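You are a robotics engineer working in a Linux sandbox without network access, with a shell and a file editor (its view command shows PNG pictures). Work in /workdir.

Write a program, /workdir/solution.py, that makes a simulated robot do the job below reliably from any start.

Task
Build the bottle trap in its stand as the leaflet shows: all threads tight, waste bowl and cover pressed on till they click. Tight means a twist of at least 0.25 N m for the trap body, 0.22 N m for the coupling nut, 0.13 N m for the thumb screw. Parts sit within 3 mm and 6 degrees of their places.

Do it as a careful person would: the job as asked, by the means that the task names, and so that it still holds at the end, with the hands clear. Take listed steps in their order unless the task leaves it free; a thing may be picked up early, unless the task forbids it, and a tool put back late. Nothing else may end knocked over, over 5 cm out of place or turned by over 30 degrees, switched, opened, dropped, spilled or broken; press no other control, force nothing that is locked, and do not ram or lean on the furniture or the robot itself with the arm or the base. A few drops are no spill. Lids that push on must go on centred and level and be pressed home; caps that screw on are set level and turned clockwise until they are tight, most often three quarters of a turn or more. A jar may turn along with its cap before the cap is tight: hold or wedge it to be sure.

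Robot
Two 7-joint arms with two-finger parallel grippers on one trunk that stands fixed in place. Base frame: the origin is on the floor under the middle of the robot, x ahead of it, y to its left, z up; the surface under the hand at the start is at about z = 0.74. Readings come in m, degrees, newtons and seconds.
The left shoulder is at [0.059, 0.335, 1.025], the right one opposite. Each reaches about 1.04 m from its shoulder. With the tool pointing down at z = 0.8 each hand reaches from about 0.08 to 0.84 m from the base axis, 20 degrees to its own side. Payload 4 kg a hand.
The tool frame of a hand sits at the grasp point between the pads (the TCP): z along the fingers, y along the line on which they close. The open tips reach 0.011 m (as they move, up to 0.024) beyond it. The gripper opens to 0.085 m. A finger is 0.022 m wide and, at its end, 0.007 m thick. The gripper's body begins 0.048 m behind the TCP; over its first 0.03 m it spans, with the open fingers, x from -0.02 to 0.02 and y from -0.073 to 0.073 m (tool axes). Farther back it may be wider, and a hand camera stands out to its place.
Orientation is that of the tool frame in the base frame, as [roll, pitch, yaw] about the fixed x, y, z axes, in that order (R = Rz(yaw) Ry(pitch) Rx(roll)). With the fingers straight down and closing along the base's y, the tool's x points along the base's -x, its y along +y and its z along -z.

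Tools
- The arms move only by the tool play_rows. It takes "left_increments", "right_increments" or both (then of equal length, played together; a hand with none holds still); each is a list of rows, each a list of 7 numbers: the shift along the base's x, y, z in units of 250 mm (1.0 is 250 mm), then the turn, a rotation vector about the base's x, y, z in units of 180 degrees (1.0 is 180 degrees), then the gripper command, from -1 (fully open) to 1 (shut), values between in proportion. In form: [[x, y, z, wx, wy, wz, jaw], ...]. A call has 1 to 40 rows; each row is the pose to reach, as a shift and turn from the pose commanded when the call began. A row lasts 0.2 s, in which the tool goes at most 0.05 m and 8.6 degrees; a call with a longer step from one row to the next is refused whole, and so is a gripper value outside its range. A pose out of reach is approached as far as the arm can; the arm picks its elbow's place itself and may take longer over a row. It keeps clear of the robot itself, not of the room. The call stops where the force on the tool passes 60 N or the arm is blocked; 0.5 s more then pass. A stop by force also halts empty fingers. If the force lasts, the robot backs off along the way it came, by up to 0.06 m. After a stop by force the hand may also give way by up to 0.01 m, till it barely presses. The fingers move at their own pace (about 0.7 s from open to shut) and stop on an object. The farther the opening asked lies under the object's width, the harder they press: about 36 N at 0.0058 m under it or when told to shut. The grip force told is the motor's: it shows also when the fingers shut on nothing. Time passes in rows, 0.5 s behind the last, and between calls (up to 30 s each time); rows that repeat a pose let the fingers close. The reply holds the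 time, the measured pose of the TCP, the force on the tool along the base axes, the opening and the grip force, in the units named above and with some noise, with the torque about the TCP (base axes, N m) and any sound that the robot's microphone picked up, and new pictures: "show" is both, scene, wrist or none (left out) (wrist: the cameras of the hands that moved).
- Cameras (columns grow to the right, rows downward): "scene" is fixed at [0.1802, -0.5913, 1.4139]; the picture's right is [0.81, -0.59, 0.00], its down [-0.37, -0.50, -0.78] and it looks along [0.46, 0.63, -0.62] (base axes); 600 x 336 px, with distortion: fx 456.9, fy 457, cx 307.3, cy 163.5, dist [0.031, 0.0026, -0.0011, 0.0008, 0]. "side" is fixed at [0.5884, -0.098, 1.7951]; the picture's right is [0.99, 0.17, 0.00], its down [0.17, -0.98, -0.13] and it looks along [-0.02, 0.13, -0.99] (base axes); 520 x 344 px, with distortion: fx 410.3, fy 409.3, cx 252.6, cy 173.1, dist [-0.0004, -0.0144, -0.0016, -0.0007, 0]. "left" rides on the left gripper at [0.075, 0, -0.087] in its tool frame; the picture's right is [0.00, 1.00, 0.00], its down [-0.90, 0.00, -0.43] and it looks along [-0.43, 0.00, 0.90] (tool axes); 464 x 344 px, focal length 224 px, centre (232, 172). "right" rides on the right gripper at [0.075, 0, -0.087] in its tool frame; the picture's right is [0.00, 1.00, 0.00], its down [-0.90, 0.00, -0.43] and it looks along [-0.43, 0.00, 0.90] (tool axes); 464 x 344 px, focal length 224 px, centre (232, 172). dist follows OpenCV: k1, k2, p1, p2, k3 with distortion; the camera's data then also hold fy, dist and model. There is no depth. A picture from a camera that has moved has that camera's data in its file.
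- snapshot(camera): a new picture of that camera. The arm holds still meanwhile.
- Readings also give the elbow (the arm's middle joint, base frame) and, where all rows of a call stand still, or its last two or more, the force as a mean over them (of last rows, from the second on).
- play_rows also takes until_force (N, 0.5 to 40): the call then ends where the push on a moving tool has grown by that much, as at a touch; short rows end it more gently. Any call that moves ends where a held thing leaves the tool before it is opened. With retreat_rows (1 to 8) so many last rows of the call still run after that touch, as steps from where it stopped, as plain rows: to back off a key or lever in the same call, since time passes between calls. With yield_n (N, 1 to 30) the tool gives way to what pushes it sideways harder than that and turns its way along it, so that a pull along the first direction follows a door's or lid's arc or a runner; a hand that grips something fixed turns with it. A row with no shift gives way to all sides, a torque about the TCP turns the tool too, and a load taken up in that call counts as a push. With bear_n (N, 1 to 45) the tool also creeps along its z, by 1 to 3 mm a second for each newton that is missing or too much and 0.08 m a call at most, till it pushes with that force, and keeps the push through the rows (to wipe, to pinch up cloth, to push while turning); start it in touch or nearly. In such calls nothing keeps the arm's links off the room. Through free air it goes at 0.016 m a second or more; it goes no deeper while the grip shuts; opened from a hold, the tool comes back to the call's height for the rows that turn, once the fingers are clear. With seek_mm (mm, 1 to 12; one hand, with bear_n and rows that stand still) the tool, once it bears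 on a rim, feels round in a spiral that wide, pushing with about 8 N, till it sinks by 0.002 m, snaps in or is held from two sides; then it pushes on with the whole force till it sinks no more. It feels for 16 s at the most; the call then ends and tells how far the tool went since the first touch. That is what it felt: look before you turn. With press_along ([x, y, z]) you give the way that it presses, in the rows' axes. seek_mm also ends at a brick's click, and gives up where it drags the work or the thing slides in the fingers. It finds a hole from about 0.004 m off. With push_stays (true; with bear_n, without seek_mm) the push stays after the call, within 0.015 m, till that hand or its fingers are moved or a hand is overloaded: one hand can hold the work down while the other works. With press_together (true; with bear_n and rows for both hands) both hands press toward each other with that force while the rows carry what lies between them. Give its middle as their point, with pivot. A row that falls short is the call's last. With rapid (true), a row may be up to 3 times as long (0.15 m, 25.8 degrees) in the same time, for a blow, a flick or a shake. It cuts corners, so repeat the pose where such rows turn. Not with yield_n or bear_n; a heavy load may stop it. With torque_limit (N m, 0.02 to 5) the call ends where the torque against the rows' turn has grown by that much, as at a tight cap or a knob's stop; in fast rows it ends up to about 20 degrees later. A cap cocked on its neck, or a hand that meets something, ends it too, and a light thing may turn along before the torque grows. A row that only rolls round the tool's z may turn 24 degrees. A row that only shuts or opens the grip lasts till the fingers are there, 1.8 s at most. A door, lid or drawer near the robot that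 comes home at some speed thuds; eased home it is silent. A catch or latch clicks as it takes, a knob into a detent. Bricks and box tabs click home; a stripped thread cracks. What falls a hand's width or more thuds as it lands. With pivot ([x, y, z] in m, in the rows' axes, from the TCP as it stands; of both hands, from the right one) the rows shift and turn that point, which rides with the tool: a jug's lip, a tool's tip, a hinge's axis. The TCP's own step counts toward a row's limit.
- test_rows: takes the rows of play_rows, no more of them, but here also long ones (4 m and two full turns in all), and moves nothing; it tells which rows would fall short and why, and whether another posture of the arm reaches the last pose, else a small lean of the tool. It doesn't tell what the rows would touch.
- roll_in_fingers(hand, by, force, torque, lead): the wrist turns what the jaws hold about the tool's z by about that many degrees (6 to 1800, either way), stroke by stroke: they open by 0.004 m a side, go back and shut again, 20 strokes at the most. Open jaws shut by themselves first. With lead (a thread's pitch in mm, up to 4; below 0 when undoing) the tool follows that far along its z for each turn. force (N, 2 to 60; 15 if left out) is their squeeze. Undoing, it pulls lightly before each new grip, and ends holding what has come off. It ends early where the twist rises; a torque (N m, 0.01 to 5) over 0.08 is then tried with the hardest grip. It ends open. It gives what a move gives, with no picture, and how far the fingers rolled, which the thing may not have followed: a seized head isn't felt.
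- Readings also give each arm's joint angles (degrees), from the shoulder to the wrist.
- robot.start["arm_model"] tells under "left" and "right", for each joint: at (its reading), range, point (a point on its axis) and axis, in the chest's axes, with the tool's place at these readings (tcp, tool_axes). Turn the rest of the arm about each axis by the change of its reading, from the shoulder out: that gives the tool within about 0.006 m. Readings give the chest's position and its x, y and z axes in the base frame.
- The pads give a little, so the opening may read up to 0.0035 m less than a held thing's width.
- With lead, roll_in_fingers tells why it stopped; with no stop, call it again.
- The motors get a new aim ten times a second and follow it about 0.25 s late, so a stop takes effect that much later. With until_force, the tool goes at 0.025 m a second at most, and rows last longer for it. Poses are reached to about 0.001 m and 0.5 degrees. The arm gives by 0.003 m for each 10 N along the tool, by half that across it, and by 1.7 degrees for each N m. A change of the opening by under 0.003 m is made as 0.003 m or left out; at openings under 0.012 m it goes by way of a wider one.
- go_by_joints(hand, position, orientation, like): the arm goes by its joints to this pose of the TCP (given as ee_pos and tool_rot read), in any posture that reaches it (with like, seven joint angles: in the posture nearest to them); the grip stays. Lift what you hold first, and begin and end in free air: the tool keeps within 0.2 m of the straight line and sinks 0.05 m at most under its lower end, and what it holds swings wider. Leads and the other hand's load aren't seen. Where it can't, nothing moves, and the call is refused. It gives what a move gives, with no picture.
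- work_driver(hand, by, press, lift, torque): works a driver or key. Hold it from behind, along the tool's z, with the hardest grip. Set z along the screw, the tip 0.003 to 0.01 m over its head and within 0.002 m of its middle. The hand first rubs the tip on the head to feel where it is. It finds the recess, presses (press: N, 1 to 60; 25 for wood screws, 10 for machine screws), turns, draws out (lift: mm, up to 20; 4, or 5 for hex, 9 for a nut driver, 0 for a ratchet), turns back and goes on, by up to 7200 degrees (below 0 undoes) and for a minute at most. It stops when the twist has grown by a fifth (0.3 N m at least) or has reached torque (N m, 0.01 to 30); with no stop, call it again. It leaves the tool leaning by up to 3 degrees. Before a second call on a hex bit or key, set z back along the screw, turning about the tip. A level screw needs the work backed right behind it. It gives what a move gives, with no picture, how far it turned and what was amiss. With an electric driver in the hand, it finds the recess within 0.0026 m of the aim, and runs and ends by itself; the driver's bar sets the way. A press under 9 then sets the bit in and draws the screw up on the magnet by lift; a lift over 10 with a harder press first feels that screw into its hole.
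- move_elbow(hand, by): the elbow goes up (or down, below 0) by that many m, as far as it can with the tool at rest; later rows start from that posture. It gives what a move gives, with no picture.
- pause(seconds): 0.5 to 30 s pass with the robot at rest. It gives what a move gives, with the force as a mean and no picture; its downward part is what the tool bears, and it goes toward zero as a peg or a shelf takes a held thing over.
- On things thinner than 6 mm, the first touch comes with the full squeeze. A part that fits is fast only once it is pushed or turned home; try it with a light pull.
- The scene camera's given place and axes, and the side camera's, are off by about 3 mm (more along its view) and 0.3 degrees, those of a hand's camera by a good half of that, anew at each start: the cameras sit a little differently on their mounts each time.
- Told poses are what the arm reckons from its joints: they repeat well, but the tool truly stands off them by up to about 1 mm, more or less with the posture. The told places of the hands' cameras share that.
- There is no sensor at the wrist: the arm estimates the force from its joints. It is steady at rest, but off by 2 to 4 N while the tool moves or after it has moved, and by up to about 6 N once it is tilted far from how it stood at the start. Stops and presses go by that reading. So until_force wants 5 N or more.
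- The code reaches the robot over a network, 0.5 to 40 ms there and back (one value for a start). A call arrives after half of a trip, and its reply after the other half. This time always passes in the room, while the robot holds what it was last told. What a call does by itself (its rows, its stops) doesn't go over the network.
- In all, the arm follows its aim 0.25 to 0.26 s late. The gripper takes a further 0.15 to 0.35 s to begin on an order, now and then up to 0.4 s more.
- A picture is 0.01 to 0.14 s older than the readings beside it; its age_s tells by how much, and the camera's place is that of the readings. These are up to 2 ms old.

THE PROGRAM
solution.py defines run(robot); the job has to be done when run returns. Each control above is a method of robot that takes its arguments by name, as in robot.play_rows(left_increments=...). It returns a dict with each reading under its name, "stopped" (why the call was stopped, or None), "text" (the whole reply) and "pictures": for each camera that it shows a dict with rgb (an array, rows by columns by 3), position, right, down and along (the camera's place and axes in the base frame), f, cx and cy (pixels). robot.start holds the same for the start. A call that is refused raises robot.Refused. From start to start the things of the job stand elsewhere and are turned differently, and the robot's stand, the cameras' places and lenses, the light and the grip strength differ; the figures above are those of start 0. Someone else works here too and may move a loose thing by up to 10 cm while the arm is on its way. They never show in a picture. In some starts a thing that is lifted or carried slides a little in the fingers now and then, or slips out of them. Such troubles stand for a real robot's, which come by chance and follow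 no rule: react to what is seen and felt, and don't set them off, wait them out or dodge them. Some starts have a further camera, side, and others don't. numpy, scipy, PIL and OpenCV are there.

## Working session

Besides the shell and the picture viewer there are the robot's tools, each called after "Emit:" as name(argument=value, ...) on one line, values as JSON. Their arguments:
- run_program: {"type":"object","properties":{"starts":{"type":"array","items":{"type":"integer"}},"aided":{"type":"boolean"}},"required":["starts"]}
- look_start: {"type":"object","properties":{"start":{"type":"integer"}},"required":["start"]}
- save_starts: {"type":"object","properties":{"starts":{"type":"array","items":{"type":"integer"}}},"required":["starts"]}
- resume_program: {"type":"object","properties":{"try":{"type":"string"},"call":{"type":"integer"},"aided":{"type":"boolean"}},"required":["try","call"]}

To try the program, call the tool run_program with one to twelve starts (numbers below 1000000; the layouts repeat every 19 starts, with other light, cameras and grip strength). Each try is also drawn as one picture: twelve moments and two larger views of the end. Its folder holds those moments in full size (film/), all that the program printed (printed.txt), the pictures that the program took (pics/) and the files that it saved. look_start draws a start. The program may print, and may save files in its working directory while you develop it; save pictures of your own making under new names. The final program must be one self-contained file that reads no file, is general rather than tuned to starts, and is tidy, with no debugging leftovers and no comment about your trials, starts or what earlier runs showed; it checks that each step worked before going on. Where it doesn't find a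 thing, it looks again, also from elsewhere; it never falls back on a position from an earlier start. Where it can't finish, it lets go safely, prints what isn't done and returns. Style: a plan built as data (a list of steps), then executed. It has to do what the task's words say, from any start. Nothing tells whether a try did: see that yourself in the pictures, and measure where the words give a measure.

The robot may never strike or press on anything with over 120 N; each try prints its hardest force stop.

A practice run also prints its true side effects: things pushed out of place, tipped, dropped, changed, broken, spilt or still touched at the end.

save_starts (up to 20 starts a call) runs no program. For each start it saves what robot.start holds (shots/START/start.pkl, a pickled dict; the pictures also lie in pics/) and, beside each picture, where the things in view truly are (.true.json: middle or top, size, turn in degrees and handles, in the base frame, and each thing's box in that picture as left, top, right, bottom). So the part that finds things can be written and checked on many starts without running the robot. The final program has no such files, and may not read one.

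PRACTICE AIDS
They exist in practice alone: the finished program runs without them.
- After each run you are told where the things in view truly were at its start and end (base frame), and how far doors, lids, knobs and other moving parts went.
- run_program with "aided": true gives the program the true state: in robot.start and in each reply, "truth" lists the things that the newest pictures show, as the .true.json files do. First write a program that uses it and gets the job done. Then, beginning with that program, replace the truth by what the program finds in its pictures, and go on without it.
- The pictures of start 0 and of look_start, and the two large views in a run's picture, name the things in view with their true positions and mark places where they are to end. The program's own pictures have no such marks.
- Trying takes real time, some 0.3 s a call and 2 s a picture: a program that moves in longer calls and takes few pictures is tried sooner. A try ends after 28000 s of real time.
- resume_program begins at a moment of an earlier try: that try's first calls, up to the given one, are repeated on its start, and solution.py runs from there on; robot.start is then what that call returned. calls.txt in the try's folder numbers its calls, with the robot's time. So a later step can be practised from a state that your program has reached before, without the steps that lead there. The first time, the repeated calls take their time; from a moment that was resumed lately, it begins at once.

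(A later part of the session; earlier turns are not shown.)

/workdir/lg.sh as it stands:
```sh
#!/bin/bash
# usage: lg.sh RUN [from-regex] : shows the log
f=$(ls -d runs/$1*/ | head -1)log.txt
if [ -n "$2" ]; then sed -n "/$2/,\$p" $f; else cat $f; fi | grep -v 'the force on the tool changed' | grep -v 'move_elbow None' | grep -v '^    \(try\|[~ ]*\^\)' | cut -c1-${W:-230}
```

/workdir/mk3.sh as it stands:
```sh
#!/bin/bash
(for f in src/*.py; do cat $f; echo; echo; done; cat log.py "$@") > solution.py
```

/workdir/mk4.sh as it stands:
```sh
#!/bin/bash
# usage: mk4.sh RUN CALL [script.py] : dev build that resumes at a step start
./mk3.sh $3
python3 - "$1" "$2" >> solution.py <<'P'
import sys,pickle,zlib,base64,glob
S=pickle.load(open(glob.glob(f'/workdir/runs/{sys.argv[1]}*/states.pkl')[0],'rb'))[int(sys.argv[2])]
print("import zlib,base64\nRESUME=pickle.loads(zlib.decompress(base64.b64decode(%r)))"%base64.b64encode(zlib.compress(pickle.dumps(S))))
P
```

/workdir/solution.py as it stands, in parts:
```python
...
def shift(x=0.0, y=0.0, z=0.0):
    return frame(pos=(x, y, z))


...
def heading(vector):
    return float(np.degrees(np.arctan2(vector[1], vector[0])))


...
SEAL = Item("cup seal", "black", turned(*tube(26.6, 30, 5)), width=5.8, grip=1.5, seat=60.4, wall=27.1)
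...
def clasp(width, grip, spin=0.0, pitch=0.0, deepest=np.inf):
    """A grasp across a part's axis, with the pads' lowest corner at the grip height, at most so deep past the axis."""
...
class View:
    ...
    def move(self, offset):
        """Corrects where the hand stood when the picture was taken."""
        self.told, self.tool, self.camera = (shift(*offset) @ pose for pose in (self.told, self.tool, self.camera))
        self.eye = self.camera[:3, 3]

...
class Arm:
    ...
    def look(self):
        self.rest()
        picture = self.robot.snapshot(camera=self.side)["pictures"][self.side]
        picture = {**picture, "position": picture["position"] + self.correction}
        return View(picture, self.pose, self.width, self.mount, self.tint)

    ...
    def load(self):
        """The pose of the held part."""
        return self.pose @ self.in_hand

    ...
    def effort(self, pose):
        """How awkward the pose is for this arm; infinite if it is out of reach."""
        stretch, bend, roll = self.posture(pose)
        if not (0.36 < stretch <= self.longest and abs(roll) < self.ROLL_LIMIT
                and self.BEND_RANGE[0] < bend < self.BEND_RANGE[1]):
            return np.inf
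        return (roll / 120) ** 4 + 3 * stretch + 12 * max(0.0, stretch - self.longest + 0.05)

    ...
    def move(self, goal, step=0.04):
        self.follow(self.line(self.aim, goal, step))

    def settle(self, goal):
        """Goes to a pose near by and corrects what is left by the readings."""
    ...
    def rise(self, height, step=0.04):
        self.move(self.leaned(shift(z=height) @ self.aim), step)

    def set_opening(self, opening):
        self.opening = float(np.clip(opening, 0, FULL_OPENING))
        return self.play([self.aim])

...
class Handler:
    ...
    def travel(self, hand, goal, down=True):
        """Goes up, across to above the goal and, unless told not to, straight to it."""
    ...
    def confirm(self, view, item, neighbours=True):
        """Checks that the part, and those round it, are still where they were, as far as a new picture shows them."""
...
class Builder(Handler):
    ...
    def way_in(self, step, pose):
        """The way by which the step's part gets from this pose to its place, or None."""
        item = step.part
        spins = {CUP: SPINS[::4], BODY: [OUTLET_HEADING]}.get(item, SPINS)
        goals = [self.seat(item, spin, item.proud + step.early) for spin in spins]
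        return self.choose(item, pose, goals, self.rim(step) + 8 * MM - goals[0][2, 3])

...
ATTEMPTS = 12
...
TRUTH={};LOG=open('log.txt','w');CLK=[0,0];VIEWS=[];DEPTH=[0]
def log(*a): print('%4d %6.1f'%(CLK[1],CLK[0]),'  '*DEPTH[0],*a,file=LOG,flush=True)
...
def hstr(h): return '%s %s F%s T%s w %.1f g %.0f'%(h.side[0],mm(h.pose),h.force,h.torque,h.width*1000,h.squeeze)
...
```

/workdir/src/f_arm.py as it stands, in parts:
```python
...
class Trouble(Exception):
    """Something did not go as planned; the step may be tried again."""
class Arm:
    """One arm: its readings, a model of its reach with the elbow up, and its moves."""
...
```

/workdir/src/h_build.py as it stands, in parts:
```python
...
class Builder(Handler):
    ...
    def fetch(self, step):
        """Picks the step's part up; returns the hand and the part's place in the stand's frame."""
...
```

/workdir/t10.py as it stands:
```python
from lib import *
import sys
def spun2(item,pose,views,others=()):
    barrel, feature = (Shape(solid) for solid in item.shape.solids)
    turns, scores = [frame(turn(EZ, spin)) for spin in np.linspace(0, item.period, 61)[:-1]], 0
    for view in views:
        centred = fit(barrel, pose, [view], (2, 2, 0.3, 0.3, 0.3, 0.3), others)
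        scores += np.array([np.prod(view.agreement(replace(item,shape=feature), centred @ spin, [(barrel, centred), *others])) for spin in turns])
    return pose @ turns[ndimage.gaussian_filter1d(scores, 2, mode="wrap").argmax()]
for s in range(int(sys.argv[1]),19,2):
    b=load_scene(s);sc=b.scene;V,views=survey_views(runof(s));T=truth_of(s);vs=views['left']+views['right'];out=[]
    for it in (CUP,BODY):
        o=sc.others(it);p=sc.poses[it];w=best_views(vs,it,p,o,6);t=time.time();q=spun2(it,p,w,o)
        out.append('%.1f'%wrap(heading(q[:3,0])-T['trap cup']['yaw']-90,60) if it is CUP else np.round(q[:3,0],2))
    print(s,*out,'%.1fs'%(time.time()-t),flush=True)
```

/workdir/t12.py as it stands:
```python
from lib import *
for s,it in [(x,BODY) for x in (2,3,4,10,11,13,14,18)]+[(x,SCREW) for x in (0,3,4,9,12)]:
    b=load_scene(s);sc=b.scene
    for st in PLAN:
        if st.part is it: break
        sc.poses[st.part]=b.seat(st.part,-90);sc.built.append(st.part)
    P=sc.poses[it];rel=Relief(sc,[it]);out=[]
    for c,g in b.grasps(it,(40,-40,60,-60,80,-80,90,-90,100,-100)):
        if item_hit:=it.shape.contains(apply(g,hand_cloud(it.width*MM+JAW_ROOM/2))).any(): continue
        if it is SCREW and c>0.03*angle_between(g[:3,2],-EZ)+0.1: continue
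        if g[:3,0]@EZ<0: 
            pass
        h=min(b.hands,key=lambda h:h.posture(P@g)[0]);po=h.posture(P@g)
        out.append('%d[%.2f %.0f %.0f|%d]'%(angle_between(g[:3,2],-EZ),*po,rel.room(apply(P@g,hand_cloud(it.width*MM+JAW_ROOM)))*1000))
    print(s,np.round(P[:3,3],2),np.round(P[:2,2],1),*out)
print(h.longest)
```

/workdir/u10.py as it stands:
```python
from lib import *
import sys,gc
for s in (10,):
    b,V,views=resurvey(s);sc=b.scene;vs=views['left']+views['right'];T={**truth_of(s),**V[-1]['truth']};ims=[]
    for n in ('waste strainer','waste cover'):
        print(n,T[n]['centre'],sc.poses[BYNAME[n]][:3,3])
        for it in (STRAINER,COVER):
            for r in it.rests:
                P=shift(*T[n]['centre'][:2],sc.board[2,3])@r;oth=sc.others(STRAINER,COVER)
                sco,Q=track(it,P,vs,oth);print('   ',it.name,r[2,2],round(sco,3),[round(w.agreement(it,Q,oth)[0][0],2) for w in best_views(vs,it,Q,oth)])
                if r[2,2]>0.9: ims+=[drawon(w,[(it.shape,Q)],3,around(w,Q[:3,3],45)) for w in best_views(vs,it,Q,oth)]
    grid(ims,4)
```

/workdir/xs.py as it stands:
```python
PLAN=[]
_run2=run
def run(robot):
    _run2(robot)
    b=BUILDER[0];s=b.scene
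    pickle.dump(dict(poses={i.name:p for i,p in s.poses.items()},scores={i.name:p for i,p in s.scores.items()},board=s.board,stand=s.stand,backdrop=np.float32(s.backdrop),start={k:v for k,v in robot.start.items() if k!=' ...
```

```bash
cd /workdir; mkdir -p old; mv e[0-9]*.py x[0-9].py xs.py t[1-9].py t10.py t12.py u[1-7].py u10.py df?.py old/ 2>/dev/null; cat > y1.py <<'E'
def tr(n='cup seal'):
    t=TRUTH[n];log('   truth',{k:t[k] for k in t if k not in('name','box')})
def exp(b,step):
    hand=b.hands[0];sc=b.scene
    w=b.way_in(step,sc.poses[SEAL]);log(w.hand.side)
    pose=sc.poses[SEAL]
    spin=heading(sc.board[:3,0])-heading(pose[:3,0])+180
    g=min((clasp(0.06,0.0,spin+k) for k in (0,180)),key=lambda g:hand.effort(pose@g.tool))
    hand.opening=0.07
    b.travel(hand,pose@g.tool,down=False);b.confirm(hand.look(),SEAL)
    hand.move(shift(z=0.02)@sc.poses[SEAL]@g.tool);b.confirm(hand.look(),SEAL,neighbours=False)
    tool=shift(z=-0.002)@sc.poses[SEAL]@g.tool
    hand.settle(shift(z=0.008)@tool);hand.settle(tool);hand.look();tr()
    hand.set_opening(0.052);log(hstr(hand));hand.rise(0.03,0.01);hand.look();log(hstr(hand));tr()
    for o in (0.056,0.052,0.058,0.054,0.059,0.055,0.0595,0.055,0.060):
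        hand.set_opening(o);hand.look();log(o,hstr(hand));tr()
PLAN=PLAN[:3];PLAN[2]=replace(PLAN[2],skill=exp);ATTEMPTS=1
E
./mk4.sh 048_start1 122 y1.py; tail -c 300 solution.py | head -c 100
```

```text
();tr()
    hand.set_opening(0.052);log(hstr(hand));hand.rise(0.03,0.01);hand.look();log(hstr(hand))Traceback (most recent call last):
  File "<stdin>", line 2, in <module>
KeyError: 122
```

Emit:
resume_program(try="048_start1", call=122, aided=true)

```text
start 1: the program ran to its end; ended at 410 s after 103 calls; force stops 0; side effects: none; picture: runs/049_start1/film.png
truly, at the start (base frame, m): trap cup middle [0.459, -0.011, 0.785], turned -23.0 degrees; hair sieve middle [0.491, 0.117, 0.78], turned 179.0 degrees; cup seal middle [0.641, 0.131, 0.765], turned -90.0 degrees; dip pipe middle [0.547, 0.255, 0.819], turned 146.0 degrees; pipe washer middle [0.461, 0.221, 0.766], turned -90.0 degrees; slip ring middle [0.461, 0.306, 0.765], turned -90.0 degrees; waste gasket middle [0.551, -0.129, 0.765], turned -90.0 degrees; fibre washer middle [0.641, -0.129, 0.765], turned -90.0 degrees; waste strainer middle [0.487, -0.256, 0.765], turned -54.0 degrees; trap body middle [0.641, 0.241, 0.794], turned 90.0 degrees; coupling nut middle [0.641, 0.339, 0.77], turned 60.0 degrees; waste bowl middle [0.461, -0.129, 0.78], turned -90.0 degrees; thumb screw middle [0.662, -0.206, 0.765], turned 86.0 degrees; waste cover middle [0.632, -0.294, 0.765], turned -53.0 degrees; trap stand middle [0.586, 0.001, 0.773], turned -90.0 degrees; trap parts board middle [0.546, 0.001, 0.759], turned -90.0 degrees
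truly, at the end (base frame, m): trap cup middle [0.587, 0.001, 0.805], turned -90.0 degrees; hair sieve middle [0.587, 0.001, 0.819], turned 179.0 degrees; cup seal middle [0.641, 0.131, 0.765], turned -90.0 degrees; dip pipe middle [0.547, 0.255, 0.819], turned 146.0 degrees; pipe washer middle [0.461, 0.221, 0.766], turned -90.0 degrees; slip ring middle [0.461, 0.306, 0.765], turned -90.0 degrees; waste gasket middle [0.551, -0.129, 0.765], turned -90.0 degrees; fibre washer middle [0.641, -0.129, 0.765], turned -90.0 degrees; waste strainer middle [0.487, -0.256, 0.765], turned -54.0 degrees; trap body middle [0.641, 0.241, 0.794], turned 90.0 degrees; coupling nut middle [0.641, 0.339, 0.77], turned 60.0 degrees; waste bowl middle [0.461, -0.129, 0.78], turned -90.0 degrees; thumb screw middle [0.659, -0.206, 0.765], turned 169.0 degrees; waste cover middle [0.632, -0.294, 0.765], turned -53.0 degrees; brown mailer left front ear middle [0.42, -0.561, 0.741], turned to -0.0 degrees (shut 90.0, open 0.0); brown mailer left inner wall middle [0.509, -0.483, 0.741], turned to 0.0 degrees (shut 90.0, open 0.0)
truly, parts that move: brown mailer left inner wall turns from 90 (shut) to 0 (open) degrees: 0 at the start, 0 to 0 on the way, 0 at the end; brown mailer left front ear turns from 90 (shut) to 0 (open) degrees: -0 at the start, -0 to -0 on the way, -0 at the end; brown mailer left wall top turns from 90 (shut) to 0 (open) degrees: 0 at the start, 0 to 0 on the way, 0 at the end
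Stopped: not to be seen: hair sieve. Not done: place the trap cup, place the hair sieve, exp the cup seal
```

```bash
cd /workdir; python3 -c "
import pickle
for s in (1,4,10): print({k:v['step'] for k,v in pickle.load(open(f'runs/048_start{s}/states.pkl','rb')).items()})"; sed -n 1,12p runs/048_start1/calls.txt | cut -c1-150;  sed -n 118,128p runs/048_start1/calls.txt | cut -c1-150; grep -n 'STATES\[' log.py runs/048_start1/solution.py | cut -c1-150
```

```text
{44: 0, 87: 1, 122: 2, 184: 2, 250: 2, 306: 2, 376: 2, 448: 2, 522: 2, 591: 2, 655: 2, 729: 2, 798: 2, 848: 3, 892: 4, 993: 5, 1029: 6, 1084: 7, 1131: 8, 1172: 9, 1264: 10, 1307: 11, 1335: 12, 1382: 13, 1430: 14, 1471: 15, 1515: 16, 1560: 16, 1582: 16, 1604: 16, 1629: 16, 1651: 16, 1675: 16, 1697: 16, 1721: 16, 1744: 16, 1768: 16, 1791: 16}
{47: 0, 89: 1, 193: 1, 233: 2, 295: 2, 329: 3, 423: 4, 521: 5, 563: 6, 619: 7, 671: 8, 714: 9, 814: 10, 852: 11, 879: 12, 932: 13, 981: 14, 1006: 15, 1150: 15, 1209: 16, 1247: 16, 1286: 16, 1325: 16, 1374: 16, 1410: 16, 1452: 16, 1495: 16, 1533: 16, 1575: 16, 1617: 16, 1656: 16}
{48: 0, 72: 1, 113: 2, 174: 2, 199: 3, 267: 4, 359: 5, 397: 6, 452: 6, 487: 7, 536: 8, 578: 9, 674: 10, 713: 11, 742: 12, 798: 12, 854: 12, 939: 12, 1025: 12, 1108: 12, 1193: 12, 1279: 12, 1362: 12, 1447: 12, 1529: 12, 1613: 12}
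1 1.1 s play_rows
2 2.2 s pause
3 2.2 s snapshot
4 3.7 s play_rows
5 4.7 s pause
6 4.7 s snapshot
7 16.4 s play_rows
8 17.6 s play_rows
9 19.0 s play_rows
10 20.0 s pause
11 20.1 s snapshot
12 23.2 s play_rows
118 196.2 s play_rows
119 197.3 s play_rows
120 198.2 s play_rows
121 199.2 s pause
122 199.3 s snapshot
123 201.8 s play_rows
124 202.8 s pause
125 202.9 s snapshot
126 204.0 s play_rows
127 205.1 s pause
128 205.1 s snapshot
log.py:76:    STATES[CLK[1]]=dict(step=[i for i,s in enumerate(PLAN) if s is st][0],board=sc.board,stand=sc.stand,poses=nm(sc.poses),scores=nm(sc.scor
runs/048_start1/solution.py:1944:    STATES[CLK[1]]=dict(step=[i for i,s in enumerate(PLAN) if s is st][0],board=sc.board,stand=sc.stand,poses=nm(sc.p
```

```bash
cd /workdir; sed -i "s#glob.glob(f'/workdir/runs/{sys.argv\[1\]}\*/states.pkl')\[0\]#f'/workdir/runs/{sys.argv[1]}/states.pkl'#" mk4.sh; ./mk4.sh 048_start1 122 y1.py; tail -c 100 solution.py
```

```text
P1wDerpuX0LzOL8uVdJW3fy9/99Z+3MsdZB959f5fyHqo/zW27kn+f+Nfc/7X30/I88zzm4R/OemffRgh8qTZP/D0blPu4=')))
```

Emit:
resume_program(try="048_start1", call=122, aided=true)

```text
start 1: the program ran to its end; ended at 222 s after 21 calls; force stops 0; side effects: none; picture: runs/050_start1/film.png
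truly, at the start (base frame, m): trap cup middle [0.459, -0.011, 0.785], turned -23.0 degrees; hair sieve middle [0.491, 0.117, 0.78], turned 179.0 degrees; cup seal middle [0.641, 0.131, 0.765], turned -90.0 degrees; dip pipe middle [0.547, 0.255, 0.819], turned 146.0 degrees; pipe washer middle [0.461, 0.221, 0.766], turned -90.0 degrees; slip ring middle [0.461, 0.306, 0.765], turned -90.0 degrees; waste gasket middle [0.551, -0.129, 0.765], turned -90.0 degrees; fibre washer middle [0.641, -0.129, 0.765], turned -90.0 degrees; waste strainer middle [0.487, -0.256, 0.765], turned -54.0 degrees; trap body middle [0.641, 0.241, 0.794], turned 90.0 degrees; coupling nut middle [0.641, 0.339, 0.77], turned 60.0 degrees; waste bowl middle [0.461, -0.129, 0.78], turned -90.0 degrees; thumb screw middle [0.662, -0.206, 0.765], turned 86.0 degrees; waste cover middle [0.632, -0.294, 0.765], turned -53.0 degrees; trap stand middle [0.586, 0.001, 0.773], turned -90.0 degrees; trap parts board middle [0.546, 0.001, 0.759], turned -90.0 degrees
truly, at the end (base frame, m): trap cup middle [0.587, 0.001, 0.805], turned -90.0 degrees; hair sieve middle [0.587, 0.001, 0.819], turned 179.0 degrees; cup seal middle [0.641, 0.131, 0.765], turned -90.0 degrees; dip pipe middle [0.547, 0.255, 0.819], turned 146.0 degrees; pipe washer middle [0.461, 0.221, 0.766], turned -90.0 degrees; slip ring middle [0.461, 0.306, 0.765], turned -90.0 degrees; waste gasket middle [0.551, -0.129, 0.765], turned -90.0 degrees; fibre washer middle [0.641, -0.129, 0.765], turned -90.0 degrees; waste strainer middle [0.487, -0.256, 0.765], turned -54.0 degrees; trap body middle [0.641, 0.25, 0.794], turned 90.0 degrees; coupling nut middle [0.641, 0.339, 0.77], turned 60.0 degrees; waste bowl middle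 [0.461, -0.129, 0.78], turned -90.0 degrees; thumb screw middle [0.659, -0.206, 0.765], turned 169.0 degrees; waste cover middle [0.632, -0.294, 0.765], turned -53.0 degrees; brown mailer left front ear middle [0.42, -0.561, 0.741], turned to -0.0 degrees (shut 90.0, open 0.0); brown mailer left inner wall middle [0.509, -0.483, 0.741], turned to 0.0 degrees (shut 90.0, open 0.0)
truly, parts that move: brown mailer left front ear turns from 90 (shut) to 0 (open) degrees: -0 at the start, -0 to -0 on the way, -0 at the end; brown mailer left inner wall turns from 90 (shut) to 0 (open) degrees: 0 at the start, 0 to 0 on the way, 0 at the end
Stopped: the left hand did not arrive (it fell short). Not done: exp the cup seal
```

```bash
cd /workdir; cat > y1.py <<'E'
def tr(n='cup seal'):
    t=TRUTH[n];log('   truth',{k:t[k] for k in t if k not in('name','box')})
for k,v in dict(wall=0,width=60,grip=-1).items(): object.__setattr__(SEAL,k,v)
def grip(h,item,width):
    h.set_opening(0.054);h.held_width=0.054
Arm.grip=grip
def exp(b,step):
    hand,goal=b.fetch(step);hand.look();log(hstr(hand));tr()
    for o in (0.050,0.056,0.052,0.058,0.054,0.059,0.055,0.0595,0.055,0.060):
        hand.set_opening(o);hand.look();log(o,hstr(hand));tr()
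    hand.held=None
PLAN=PLAN[:3];PLAN[2]=replace(PLAN[2],skill=exp);ATTEMPTS=1
E
./mk4.sh 048_start1 122 y1.py
```

```text
(no output)
```

Emit:
resume_program(try="048_start1", call=122, aided=true)

```text
start 1: the program ran to its end; ended at 254 s after 62 calls; force stops 0; side effects: none; picture: runs/051_start1/film.png
truly, at the start (base frame, m): trap cup middle [0.459, -0.011, 0.785], turned -23.0 degrees; hair sieve middle [0.491, 0.117, 0.78], turned 179.0 degrees; cup seal middle [0.641, 0.131, 0.765], turned -90.0 degrees; dip pipe middle [0.547, 0.255, 0.819], turned 146.0 degrees; pipe washer middle [0.461, 0.221, 0.766], turned -90.0 degrees; slip ring middle [0.461, 0.306, 0.765], turned -90.0 degrees; waste gasket middle [0.551, -0.129, 0.765], turned -90.0 degrees; fibre washer middle [0.641, -0.129, 0.765], turned -90.0 degrees; waste strainer middle [0.487, -0.256, 0.765], turned -54.0 degrees; trap body middle [0.641, 0.241, 0.794], turned 90.0 degrees; coupling nut middle [0.641, 0.339, 0.77], turned 60.0 degrees; waste bowl middle [0.461, -0.129, 0.78], turned -90.0 degrees; thumb screw middle [0.662, -0.206, 0.765], turned 86.0 degrees; waste cover middle [0.632, -0.294, 0.765], turned -53.0 degrees; trap stand middle [0.586, 0.001, 0.773], turned -90.0 degrees; trap parts board middle [0.546, 0.001, 0.759], turned -90.0 degrees
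truly, at the end (base frame, m): trap cup middle [0.587, 0.001, 0.805], turned -90.0 degrees; hair sieve middle [0.587, 0.001, 0.819], turned 179.0 degrees; cup seal middle [0.641, 0.132, 0.765], turned -89.0 degrees; dip pipe middle [0.547, 0.255, 0.819], turned 146.0 degrees; pipe washer middle [0.461, 0.221, 0.766], turned -90.0 degrees; slip ring middle [0.461, 0.306, 0.765], turned -90.0 degrees; waste gasket middle [0.551, -0.129, 0.765], turned -90.0 degrees; fibre washer middle [0.641, -0.129, 0.765], turned -90.0 degrees; waste strainer middle [0.487, -0.256, 0.765], turned -54.0 degrees; trap body middle [0.641, 0.241, 0.794], turned 90.0 degrees; coupling nut middle [0.641, 0.339, 0.77], turned 60.0 degrees; waste bowl middle [0.461, -0.129, 0.78], turned -90.0 degrees; thumb screw middle [0.659, -0.206, 0.765], turned 169.0 degrees; waste cover middle [0.632, -0.294, 0.765], turned -53.0 degrees; brown mailer left front ear middle [0.42, -0.561, 0.741], turned to -0.0 degrees (shut 90.0, open 0.0); brown mailer left inner wall middle [0.509, -0.483, 0.741], turned to 0.0 degrees (shut 90.0, open 0.0)
truly, parts that move: brown mailer left front ear turns from 90 (shut) to 0 (open) degrees: -0 at the start, -0 to -0 on the way, -0 at the end; brown mailer left inner wall turns from 90 (shut) to 0 (open) degrees: 0 at the start, 0 to 0 on the way, 0 at the end
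The bottle trap is built.
```

```bash
cd /workdir; W=200 ./lg.sh 051_start1; ls runs/051_start1/pics
```

```text
   2  202.3  pick cup seal left pitch 0 w 60 cost 5.0 posture [  0.62  58.11 -79.55] -> [ 0.64 65.66 -2.18]
   6  209.2    confirm: 0.47/0.45 [641.6 133.4 762.9] yaw 0.1 tilt 0.0 TRUE [641. 131.] yaw -90.0 tilt 0 z [0.763, 0.768]
   9  211.7    confirm: 0.53/0.45 [641.4 132.9 762.9] yaw 0.1 tilt 0.1 TRUE [641. 131.] yaw -90.0 tilt 0 z [0.763, 0.768]
  28  226.7  l [641.3 133.3 810.8] F[-0.3 -0.1 -1.8] T[-0.04  0.03 -0.17] w 54.4 g 0
  28  226.7     truth {'centre': [0.641, 0.132, 0.765], 'size': [0.06, 0.06, 0.005], 'yaw': -89.0, 'tilt': 0, 'foot_top_z': [0.763, 0.768]}
  31  228.6  0.05 l [641.3 133.3 810.8] F[-0.3 -0.1 -1.8] T[-0.05  0.04 -0.17] w 50.4 g 0
  31  228.6     truth {'centre': [0.641, 0.132, 0.765], 'size': [0.06, 0.06, 0.005], 'yaw': -89.0, 'tilt': 0, 'foot_top_z': [0.763, 0.768]}
  34  230.8  0.056 l [641.3 133.3 810.8] F[-0.3  0.  -1.8] T[-0.04  0.03 -0.18] w 56.5 g 0
  34  230.8     truth {'centre': [0.641, 0.132, 0.765], 'size': [0.06, 0.06, 0.005], 'yaw': -89.0, 'tilt': 0, 'foot_top_z': [0.763, 0.768]}
  37  233.0  0.052 l [641.2 133.2 810.8] F[-0.2 -0.1 -1.8] T[-0.04  0.05 -0.17] w 52.5 g 0
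  37  233.0     truth {'centre': [0.641, 0.132, 0.765], 'size': [0.06, 0.06, 0.005], 'yaw': -89.0, 'tilt': 0, 'foot_top_z': [0.763, 0.768]}
  40  235.1  0.058 l [641.3 133.3 810.8] F[-0.3 -0.1 -1.7] T[-0.05  0.03 -0.17] w 58.4 g 0
  40  235.1     truth {'centre': [0.641, 0.132, 0.765], 'size': [0.06, 0.06, 0.005], 'yaw': -89.0, 'tilt': 0, 'foot_top_z': [0.763, 0.768]}
  43  237.1  0.054 l [641.3 133.3 810.8] F[-0.3  0.  -1.8] T[-0.05  0.04 -0.18] w 54.4 g 0
  43  237.1     truth {'centre': [0.641, 0.132, 0.765], 'size': [0.06, 0.06, 0.005], 'yaw': -89.0, 'tilt': 0, 'foot_top_z': [0.763, 0.768]}
  46  239.1  0.059 l [641.3 133.3 810.8] F[-0.3 -0.1 -1.8] T[-0.04  0.03 -0.18] w 59.6 g 0
  46  239.1     truth {'centre': [0.641, 0.132, 0.765], 'size': [0.06, 0.06, 0.005], 'yaw': -89.0, 'tilt': 0, 'foot_top_z': [0.763, 0.768]}
  49  241.0  0.055 l [641.3 133.3 810.8] F[-0.3 -0.1 -1.8] T[-0.04  0.04 -0.18] w 55.6 g 0
  49  241.0     truth {'centre': [0.641, 0.132, 0.765], 'size': [0.06, 0.06, 0.005], 'yaw': -89.0, 'tilt': 0, 'foot_top_z': [0.763, 0.768]}
  52  243.0  0.0595 l [641.3 133.3 810.8] F[-0.3  0.  -1.8] T[-0.05  0.04 -0.18] w 59.6 g 0
  52  243.0     truth {'centre': [0.641, 0.132, 0.765], 'size': [0.06, 0.06, 0.005], 'yaw': -89.0, 'tilt': 0, 'foot_top_z': [0.763, 0.768]}
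  55  245.3  0.055 l [641.3 133.3 810.8] F[-0.3  0.  -1.8] T[-0.05  0.04 -0.18] w 55.6 g 0
  55  245.3     truth {'centre': [0.641, 0.132, 0.765], 'size': [0.06, 0.06, 0.005], 'yaw': -89.0, 'tilt': 0, 'foot_top_z': [0.763, 0.768]}
  58  247.3  0.06 l [641.3 133.3 810.8] F[-0.3 -0.1 -1.8] T[-0.04  0.04 -0.18] w 60.5 g 0
  58  247.3     truth {'centre': [0.641, 0.132, 0.765], 'size': [0.06, 0.06, 0.005], 'yaw': -89.0, 'tilt': 0, 'foot_top_z': [0.763, 0.768]}
  61  253.7  settle [0.7 0.5]
145_left.json
145_left.png
152_left.json
152_left.png
156_left.json
156_left.png
176_left.json
176_left.png
179_left.json
179_left.png
182_left.json
182_left.png
185_left.json
185_left.png
189_left.json
189_left.png
192_left.json
192_left.png
195_left.json
195_left.png
198_left.json
198_left.png
201_left.json
201_left.png
204_left.json
204_left.png
208_left.json
208_left.png
```

```bash
cd /workdir; python3 -c "
import cv2,numpy as np
ims=[cv2.resize(cv2.imread(f'runs/051_start1/pics/{n}_left.png')[::-1,::-1],None,fx=1.4,fy=1.4) for n in (156,176)]
cv2.imwrite('v/a.png',np.hstack(ims))"; sed -n 120,150p runs/051_start1/calls.txt | tr '\n' ';'
```

```text
120 198.2 s play_rows;121 199.2 s pause;122 199.3 s snapshot;123 200.3 s pause;124 201.3 s pause;125 202.3 s pause;126 206.1 s play_rows;127 208.2 s play_rows;128 209.2 s pause;129 209.3 s snapshot;130 210.7 s play_rows;131 211.7 s pause;132 211.7 s snapshot;133 212.6 s play_rows;134 213.3 s play_rows;135 214.0 s play_rows;136 214.7 s play_rows;137 215.4 s play_rows;138 216.1 s play_rows;139 216.9 s play_rows;140 218.0 s play_rows;141 218.7 s play_rows;142 219.4 s play_rows;143 220.1 s play_rows;144 220.8 s play_rows;145 221.6 s play_rows;146 222.3 s play_rows;147 223.0 s play_rows;148 224.3 s play_rows;149 225.6 s play_rows;150 226.7 s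 pause;
```

View /workdir/v/a.png

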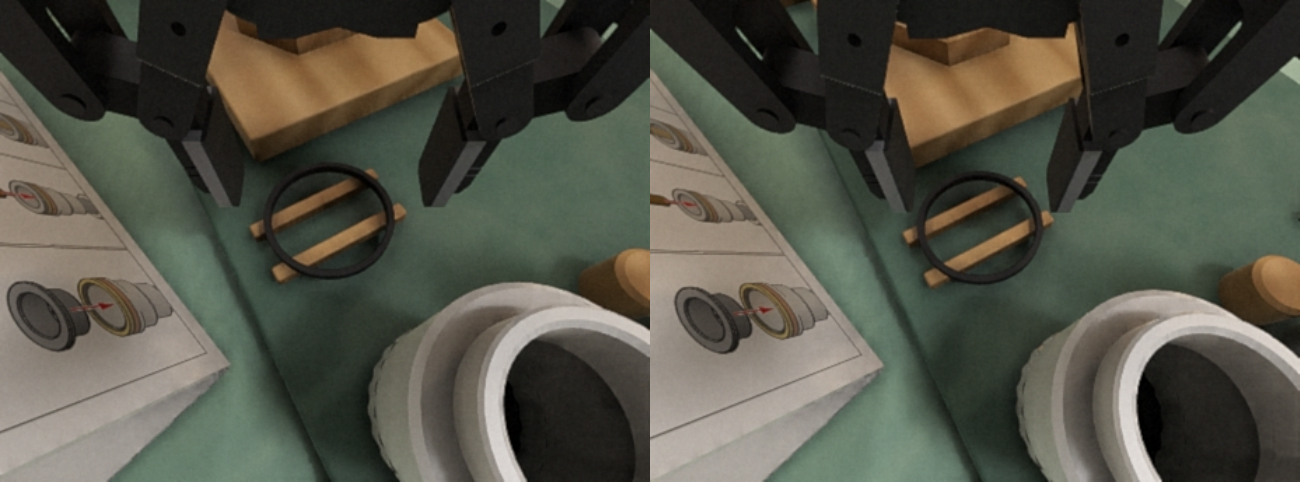

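```bash
cd /workdir; cat > y1.py <<'E'
def tr(n='cup seal'):
    t=TRUTH[n];log('   truth',{k:t[k] for k in t if k not in('name','box')})
for k,v in dict(wall=0,width=60,grip=0.8).items(): object.__setattr__(SEAL,k,v)
def grip(h,item,width):
    for o in (0.057,0.053,0.048,0.042,0.034):
        h.set_opening(o);h.look();log(o,hstr(h));tr()
        a=h.aim;h.rise(0.008,0.004);h.look();log(' up',hstr(h));tr();h.settle(a)
    raise Trouble('end')
Arm.grip=grip
def exp(b,step):
    hand,goal=b.fetch(step)
PLAN=PLAN[:3];PLAN[2]=replace(PLAN[2],skill=exp);ATTEMPTS=1
E
./mk4.sh 048_start1 122 y1.py
```

```text
(no output)
```

Emit:
resume_program(try="048_start1", call=122, aided=true)

```text
start 1: the program ran to its end; ended at 250 s after 57 calls; force stops 0; side effects: none; picture: runs/052_start1/film.png
truly, at the start (base frame, m): trap cup middle [0.459, -0.011, 0.785], turned -23.0 degrees; hair sieve middle [0.491, 0.117, 0.78], turned 179.0 degrees; cup seal middle [0.641, 0.131, 0.765], turned -90.0 degrees; dip pipe middle [0.547, 0.255, 0.819], turned 146.0 degrees; pipe washer middle [0.461, 0.221, 0.766], turned -90.0 degrees; slip ring middle [0.461, 0.306, 0.765], turned -90.0 degrees; waste gasket middle [0.551, -0.129, 0.765], turned -90.0 degrees; fibre washer middle [0.641, -0.129, 0.765], turned -90.0 degrees; waste strainer middle [0.487, -0.256, 0.765], turned -54.0 degrees; trap body middle [0.641, 0.241, 0.794], turned 90.0 degrees; coupling nut middle [0.641, 0.339, 0.77], turned 60.0 degrees; waste bowl middle [0.461, -0.129, 0.78], turned -90.0 degrees; thumb screw middle [0.662, -0.206, 0.765], turned 86.0 degrees; waste cover middle [0.632, -0.294, 0.765], turned -53.0 degrees; trap stand middle [0.586, 0.001, 0.773],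 turned -90.0 degrees; trap parts board middle [0.546, 0.001, 0.759], turned -90.0 degrees
truly, at the end (base frame, m): trap cup middle [0.587, 0.001, 0.805], turned -90.0 degrees; hair sieve middle [0.587, 0.001, 0.819], turned 179.0 degrees; cup seal middle [0.642, 0.131, 0.765], turned -86.0 degrees; dip pipe middle [0.547, 0.255, 0.819], turned 146.0 degrees; pipe washer middle [0.461, 0.221, 0.766], turned -90.0 degrees; slip ring middle [0.461, 0.306, 0.765], turned -90.0 degrees; waste gasket middle [0.551, -0.129, 0.765], turned -90.0 degrees; fibre washer middle [0.641, -0.129, 0.765], turned -90.0 degrees; waste strainer middle [0.487, -0.256, 0.765], turned -54.0 degrees; trap body middle [0.641, 0.241, 0.794], turned 90.0 degrees; coupling nut middle [0.641, 0.339, 0.77], turned 60.0 degrees; waste bowl middle [0.461, -0.129, 0.78], turned -90.0 degrees; thumb screw middle [0.66, -0.206, 0.765], turned 169.0 degrees; waste cover middle [0.632, -0.294, 0.765], turned -53.0 degrees; trap stand middle [0.586, 0.001, 0.773], turned -90.0 degrees; trap parts board middle [0.546, 0.001, 0.759], turned -90.0 degrees
Stopped: the left hand did not arrive (it fell short). Not done: exp the cup seal
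```

```bash
cd /workdir; W=200 ./lg.sh 052_start1; python3 -c "
import cv2,numpy as np,glob
fs=sorted(glob.glob('runs/052_start1/pics/*.png'))[2:]
ims=[cv2.resize(cv2.imread(f)[::-1,::-1][40:240,110:350],None,fx=1.4,fy=1.4) for f in fs]
cv2.imwrite('v/a.png',np.vstack([np.hstack(ims[0::2][:4]),np.hstack(ims[1::2][:4])]))"
```

```text
   2  202.3  pick cup seal left pitch 0 w 60 cost 5.0 posture [  0.62  58.3  -79.55] -> [ 0.64 65.89 -2.18]
   6  209.2    confirm: 0.47/0.45 [641.6 133.4 762.9] yaw 0.1 tilt 0.0 TRUE [641. 131.] yaw -90.0 tilt 0 z [0.763, 0.768]
   9  211.7    confirm: 0.53/0.45 [641.5 132.9 762.9] yaw 0.1 tilt 0.1 TRUE [641. 131.] yaw -90.0 tilt 0 z [0.763, 0.768]
  21  221.1    0.057 l [641.7 132.8 782.6] F[-1.  -1.3  1.1] T[ 0.16 -0.09 -0.2 ] w 58.0 g 1
  21  221.1       truth {'centre': [0.641, 0.131, 0.766], 'size': [0.06, 0.06, 0.005], 'yaw': -89.0, 'tilt': 0, 'foot_top_z': [0.763, 0.768]}
  24  223.3     up l [641.3 132.9 790.7] F[-0.9 -1.2 -1.7] T[ 0.19 -0.04 -0.47] w 57.5 g 0
  24  223.3       truth {'centre': [0.641, 0.131, 0.765], 'size': [0.06, 0.06, 0.005], 'yaw': -89.0, 'tilt': 0, 'foot_top_z': [0.763, 0.768]}
  34  230.3    0.053 l [641.4 133.2 783.6] F[-1.2  0.6  3.7] T[ 0.18 -0.03 -0.19] w 52.5 g 3
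  34  230.3       truth {'centre': [0.642, 0.131, 0.765], 'size': [0.06, 0.06, 0.005], 'yaw': -86.0, 'tilt': 0, 'foot_top_z': [0.763, 0.768]}
  37  232.5     up l [640.3 133.3 788.7] F[-0.6  0.  -2. ] T[ 0.03 -0.05 -0.2 ] w 52.1 g 0
  37  232.5       truth {'centre': [0.641, 0.131, 0.766], 'size': [0.06, 0.06, 0.005], 'yaw': -86.0, 'tilt': 0, 'foot_top_z': [0.763, 0.768]}
  47  241.1    0.048 l [642.2 132.7 788.7] F[-9.   1.7 30.4] T[ 0.46  0.51 -0.17] w 50.4 g 10
  47  241.1       truth {'centre': [0.642, 0.131, 0.765], 'size': [0.06, 0.06, 0.005], 'yaw': -86.0, 'tilt': 0, 'foot_top_z': [0.763, 0.768]}
  50  243.3     up l [642.2 132.7 788.8] F[-5.   0.2 18.6] T[ 0.39  0.34 -0.17] w 50.0 g 9
  50  243.3       truth {'centre': [0.642, 0.13, 0.765], 'size': [0.06, 0.06, 0.005], 'yaw': -86.0, 'tilt': 0, 'foot_top_z': [0.763, 0.768]}
  51  244.0      SHORT l [642.3 132.6 788.7] F[-7.3  1.  27. ] T[ 0.32  0.32 -0.17] w 50.0 g 10 near 0 1 [641.5 133.  782.6] gap [6.16 0.35] posture [  0.62  58.14 -79.18] last [641.5 133.  782.6] [  
  56  249.8  SHORT l [639.7 134.  790.7] F[-1.   0.6 -2. ] T[-0.07  0.02 -0.06] w 60.5 g 0 near 0 2 [642.4 132.6 800.1] gap [9.8 0.2] posture [  0.62  59.66 -79.09] last [642.4 132.6 811.1] [  0.62  6
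  56  249.8  settle [0.8 0.3 0.8 4.8]Traceback (most recent call last):
  File "<string>", line 5, in <module>
    cv2.imwrite('v/a.png',np.vstack([np.hstack(ims[0::2][:4]),np.hstack(ims[1::2][:4])]))
                          ~~~~~~~~~^^^^^^^^^^^^^^^^^^^^^^^^^^^^^^^^^^^^^^^^^^^^^^^^^^^^^
    return _nx.concatenate(arrs, 0, dtype=dtype, casting=casting)
           ~~~~~~~~~~~~~~~^^^^^^^^^^^^^^^^^^^^^^^^^^^^^^^^^^^^^^^
ValueError: all the input array dimensions except for the concatenation axis must match exactly, but along dimension 1, the array at index 0 has size 1344 and the array at index 1 has size 1008
```

View /workdir/v/a.png

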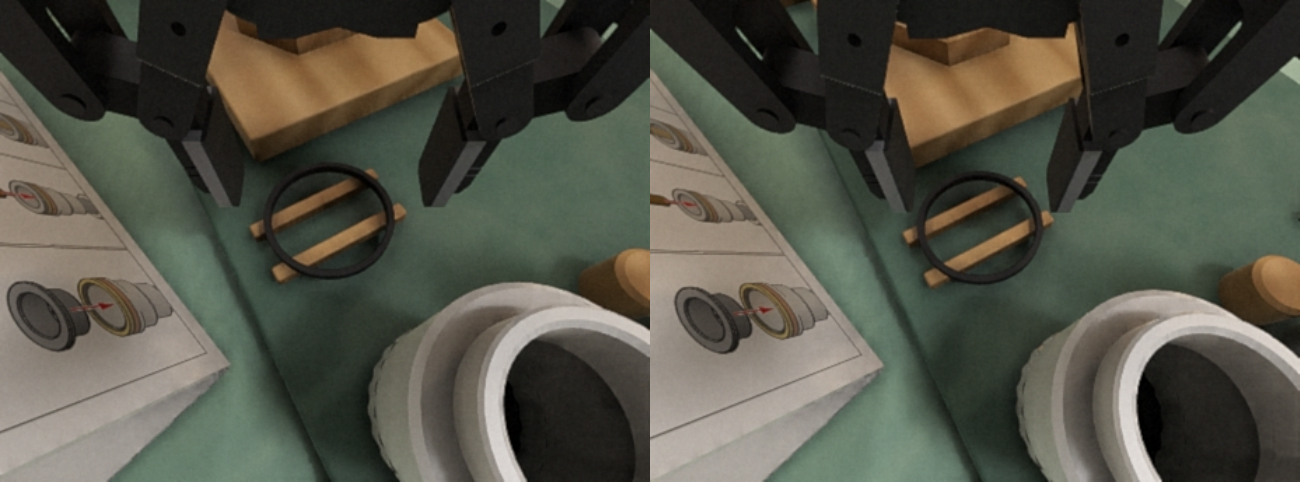

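```bash
cd /workdir; python3 -c "
import cv2,numpy as np,glob
fs=sorted(glob.glob('runs/052_start1/pics/*.png'))[-6:]
ims=[cv2.resize(cv2.imread(f)[::-1,::-1][40:240,110:350],None,fx=1.8,fy=1.8) for f in fs]
cv2.imwrite('v/a.png',np.vstack([np.hstack(ims[0::2]),np.hstack(ims[1::2])]))"
```

```text
(no output)
```

View /workdir/v/a.png

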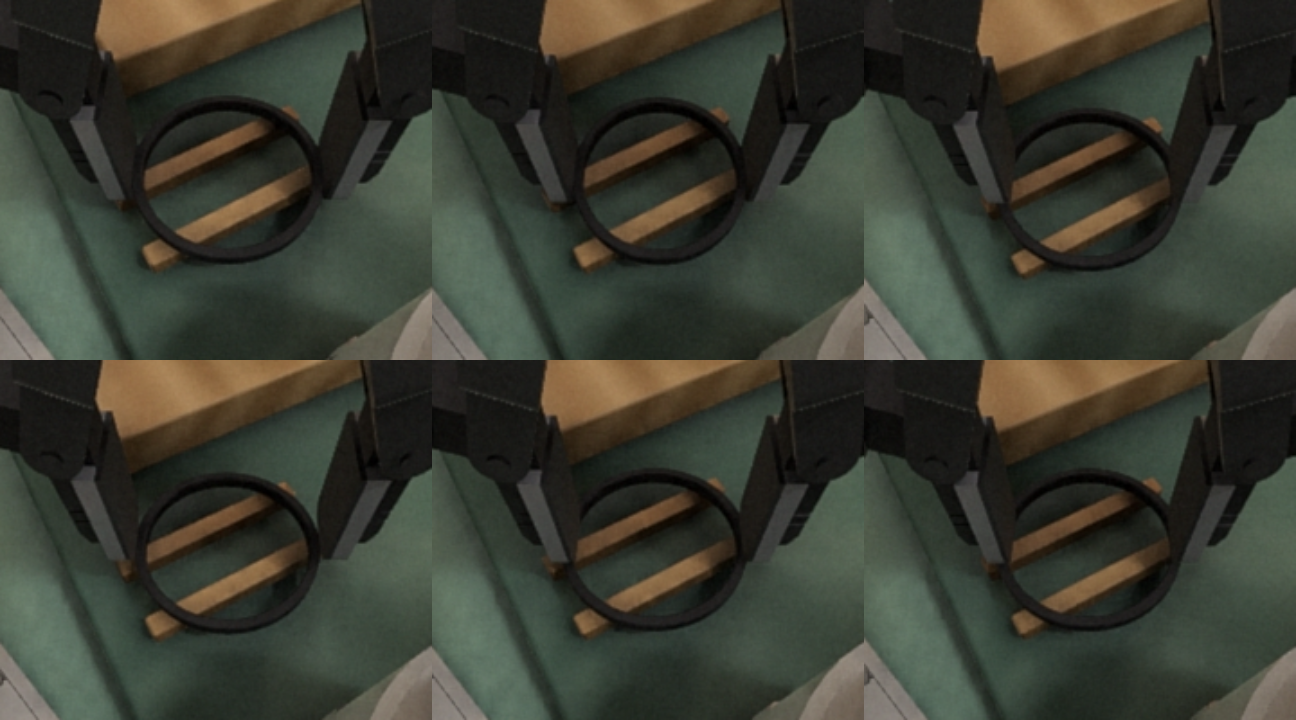

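```bash
cd /workdir; for d in runs/0[0-4]*; do grep -a -h -A1 'def .*\(ring\|drop\|hook\|seat_\|nudge\|coax\|tap\|push\|unjam\|free_\)' $d/solution.py 2>/dev/null | grep -a '"""' | sed "s#^#${d:5:3} #"; done | awk '{k=$0; sub(/^[0-9]+ /,"",k); if(!(k in s)){s[k]=1; print}}' | cut -c1-220; cat old/x1.py | head -40; cat old/x2.py | head -30
```

```text
028         """Takes whatever hides the table behind the board for a slope like that of the propped leaflet."""
028         """Poses on the board near a point at which the part has room."""
035         """Lets a rubber ring spring open just above the rim, and pushes it down wherever it stays hanging."""
035         """How a rubber ring sits on the tower, from pictures to two sides."""
036         """Lets a rubber ring go with the finger tips just above the rim, and pushes it down if it stays hanging."""
039         """Lowers the held part by feel, with each nudge aside in turn; returns whether it got to its place."""
039         """Lets a rubber ring go with the finger tips just above the rim, and helps it down if it stays hanging."""
039         """Takes a hanging ring by its outside, which it bears while it is round a rim, levels it and carries it down."""
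040         """How a rubber ring sits on the tower."""
042         """Lets a rubber ring go with the finger tips just above the rim."""
047         """Poses on the board at which the part has room when it is this way up, the nearest to a point first."""
047         """Lowers the held part by feel, with each nudge in turn; returns whether it got to its place."""
def run(robot):
    L,R=resumed(robot);A=L;T=TRUTH
    def st(tag):
        seen(robot.snapshot(camera='left'));t=T['cup seal'];print(tag,t['centre'],t['tilt'],t['foot_top_z'],'w %.1f tip %.1f'%(A.width*1000,(A.pose[2,3]-tip_reach(A.width))*1000),A.force,A.squeeze,A.reply['stopped'],T['trap cup']['centre'],T['trap cup']['tilt'])
    st('start');C=np.array([0.5857,-0.0002,0.829]);hs=22
    def at(pitch,c,w=0.058,below=0.003): return frame(tool_rotation(hs+180,pitch),c)@shift(z=below-tip_reach(w))
    # fingers along the ring's axis
    A.opening=0.07
    g=at(-20,C);print(g[:3,2])
    A.follow(A.swing(A.aim,shift(z=0.05)@g));A.move(shift(z=0.01)@g,0.01);A.settle(g);st('down')
    for w in (60,57,54):
        A.set_opening(w*MM);st('w%d'%w)
    piv=C+turn(EZ,hs)@[0.025,0,0.009]
    for k in range(1,6):
        P=turned_about(g,piv,turn(turn(EZ,hs)@EY,4*k));A.play([P]*2);st('rot%d'%k)
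    print(P[:3,2])
    P2=at(0,np.r_[C[:2],0.8375]);A.settle(P2);st('centre')
    for k in range(1,7):
        A.play([shift(z=-0.003*k)@P2]*2);st('low%d'%k)
    A.set_opening(0.075);st('open')
    for k in range(3):
        A.rise(0.04);G=frame(tool_rotation(0),[0.55+0.02*k,0.05,0.92]);A.move(G);e=[]
        for i in range(10):
            e.append(np.round((A.pose-G)[:2,3]*1000,1));A.aim=A.pose;A.play([G])
        print(*e)
def _run(robot):
    b=Builder(robot);b.survey()
    for st in PLAN[:2]: st.skill(b,st)
    st=PLAN[2];home=b.scene.poses[SEAL].copy()
    for k in range(8):
        st.skill(b,st)
        h=min(b.hands,key=lambda h:np.linalg.norm(h.pose[:3,3]-b.scene.stand[:3,3]));b.used_grips=[]
        R=h.aim[:3,:3];S=b.scene.stand[:3,3]
        def at(p,z,w): return frame(R,[p[0],p[1],z+tip_reach(w)])
        h.opening=0.075;h.move(at(S,0.87,0.06));h.settle(at(S,0.8168,0.06));h.set_opening(0.055);h.move(at(S,0.848,0.057),0.02);h.set_opening(0)
        if h.width<0.01: log('lost');return
        b.scene.built.remove(SEAL);del b.scene.poses[SEAL]
        h.move(at(S,0.9,0.03));h.move(h.leaned(at(home[:3,3],0.9,0.03)));h.move(h.leaned(at(home[:3,3],0.7645,0.027)));h.set_opening(0.085);h.rise(0.05);b.scene.poses[SEAL]=home.copy()
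```

```bash
cd /workdir; grep -a -A42 'def drop_over' runs/036_start7/solution.py | cut -c1-170; for r in 035 036 037 038; do echo $r; grep -a 'TRUE.*tilt \([1-9][0-9]\)' runs/${r}_start7/log.txt runs/${r}_start7/printed.txt | grep -av 'tilt 90' | cut -c1-200 | head -8; done
```

```text
    def drop_over(self, step):
        """Lets a rubber ring go with the finger tips just above the rim, and pushes it down if it stays hanging."""
        hand, goal = self.fetch(step)
        item, rim = step.part, self.rim(step)
        place = self.line_up(hand, goal, rim, partial(self.find_tower, step.guide))
        tool = place @ inverse(hand.in_hand)
        tool = shift(z=rim + 0.5 * MM - apply(tool, hand_cloud(item.width * MM))[:, 2].min()) @ tool
        hand.settle(shift(z=(item.grip + 1.5) * MM) @ tool)
        hand.settle(tool)
        self.let_go(hand)
        for _ in range(6):
            pose = self.find_ring(hand, step)
            if apply(pose, item.shape.cloud)[:, 2].max() < self.seat(item)[2, 3] + item.height + 2 * MM:
                self.scene.poses[item] = self.seat(item)
                return self.scene.built.append(item)
            self.tamp(hand, step, heading(-pose[:3, 2]))
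        raise Trouble(f"the {item.name} stays hanging")

    def find_ring(self, hand, step):
        """How a rubber ring sits on the tower, from pictures to two sides."""
        item, scene = step.part, self.scene
        scene.poses.pop(item, None)
        views = [hand.look()]
        roll = hand.posture(hand.aim)[2]
        hand.follow(hand.swing(hand.aim, hand.rolled(hand.aim, roll - np.copysign(130, roll))))
        views.append(hand.look())
        self.find_tower(step.guide, views[-1])
        seat, others, options = self.seat(item), scene.others(), []
        radius, travel = item.shape.reach, self.rim(step) - seat[2, 3]
        for tilt, side in [(0, 0), *itertools.product((5, 11, 19, 30), range(0, 360, 30))]:
            rot = turn(EZ, side) @ turn(EY, tilt)
            pose = seat @ frame(rot, radius * (rot[:, 0] * (1, 1, -1) - 2 * rot[:, 0] * (1, 1, 0) + turn(EZ, side)[:, 0]))
            moves = np.outer(np.arange(0, max(travel - 2 * radius * abs(rot[2, 0]), 0) + 3 * MM, 2 * MM), EZ)
            scores = agreement(item, pose, views, others, moves)
            options.append((scores.max(), shift(*moves[scores.argmax()]) @ pose))
        poses = [fit(item.shape, pose, views, (1, 1, 2, 3, 3, 0.1), others)
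                 for _, pose in sorted(options, key=lambda option: -option[0])[:3]]
        score, pose = max(((agreement(item, pose, views, others)[0], pose) for pose in poses), key=lambda find: find[0])
        if score < 0.2:
            raise Trouble(f"the {item.name} is not on the tower")
        return pose

    def tamp(self, hand, step, high_side):
035
runs/035_start7/log.txt: 142  210.3    find_ring: 0.37 [588.6  -1.8 832.5] yaw -28.9 tilt 29.8 high side 148 top 851.7 TRUE [590.  -2.] yaw 6.0 tilt 33 z [0.809, 0.859]
036
037
runs/037_start7/log.txt: 146  211.1    find_ring: 0.42 [585.5  -0.7 826.8] yaw -148.8 tilt 18.6 high side 22 top 841.1 TRUE [585.   1.] yaw -88.0 tilt 20 z [0.814, 0.844]
runs/037_start7/log.txt: 162  234.4    find_ring: 0.34 [585.1  -0.8 827. ] yaw 179.8 tilt 17.8 high side 4 top 840.9 TRUE [585.   0.] yaw -89.0 tilt 20 z [0.813, 0.845]
runs/037_start7/log.txt: 178  257.6    find_ring: 0.37 [584.1  -0.5 828.1] yaw -149.2 tilt 16.8 high side 25 top 841.6 TRUE [585.   1.] yaw -89.0 tilt 20 z [0.813, 0.844]
runs/037_start7/log.txt: 193  279.9    find_ring: 0.36 [584.4  -1.6 826.5] yaw -149.1 tilt 21.1 high side 25 top 842.0 TRUE [584.   0.] yaw -88.0 tilt 21 z [0.813, 0.846]
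runs/037_start7/log.txt: 209  303.1    find_ring: 0.30 [584.5  -1.7 826.1] yaw -149.2 tilt 20.8 high side 26 top 841.5 TRUE [585.   0.] yaw -88.0 tilt 21 z [0.813, 0.845]
runs/037_start7/log.txt: 225  326.0    find_ring: 0.33 [584.1  -1.2 827.7] yaw -149.7 tilt 18.4 high side 29 top 841.9 TRUE [585.   0.] yaw -88.0 tilt 21 z [0.813, 0.845]
038grep: runs/038_start7/log.txt: No such file or directory
```

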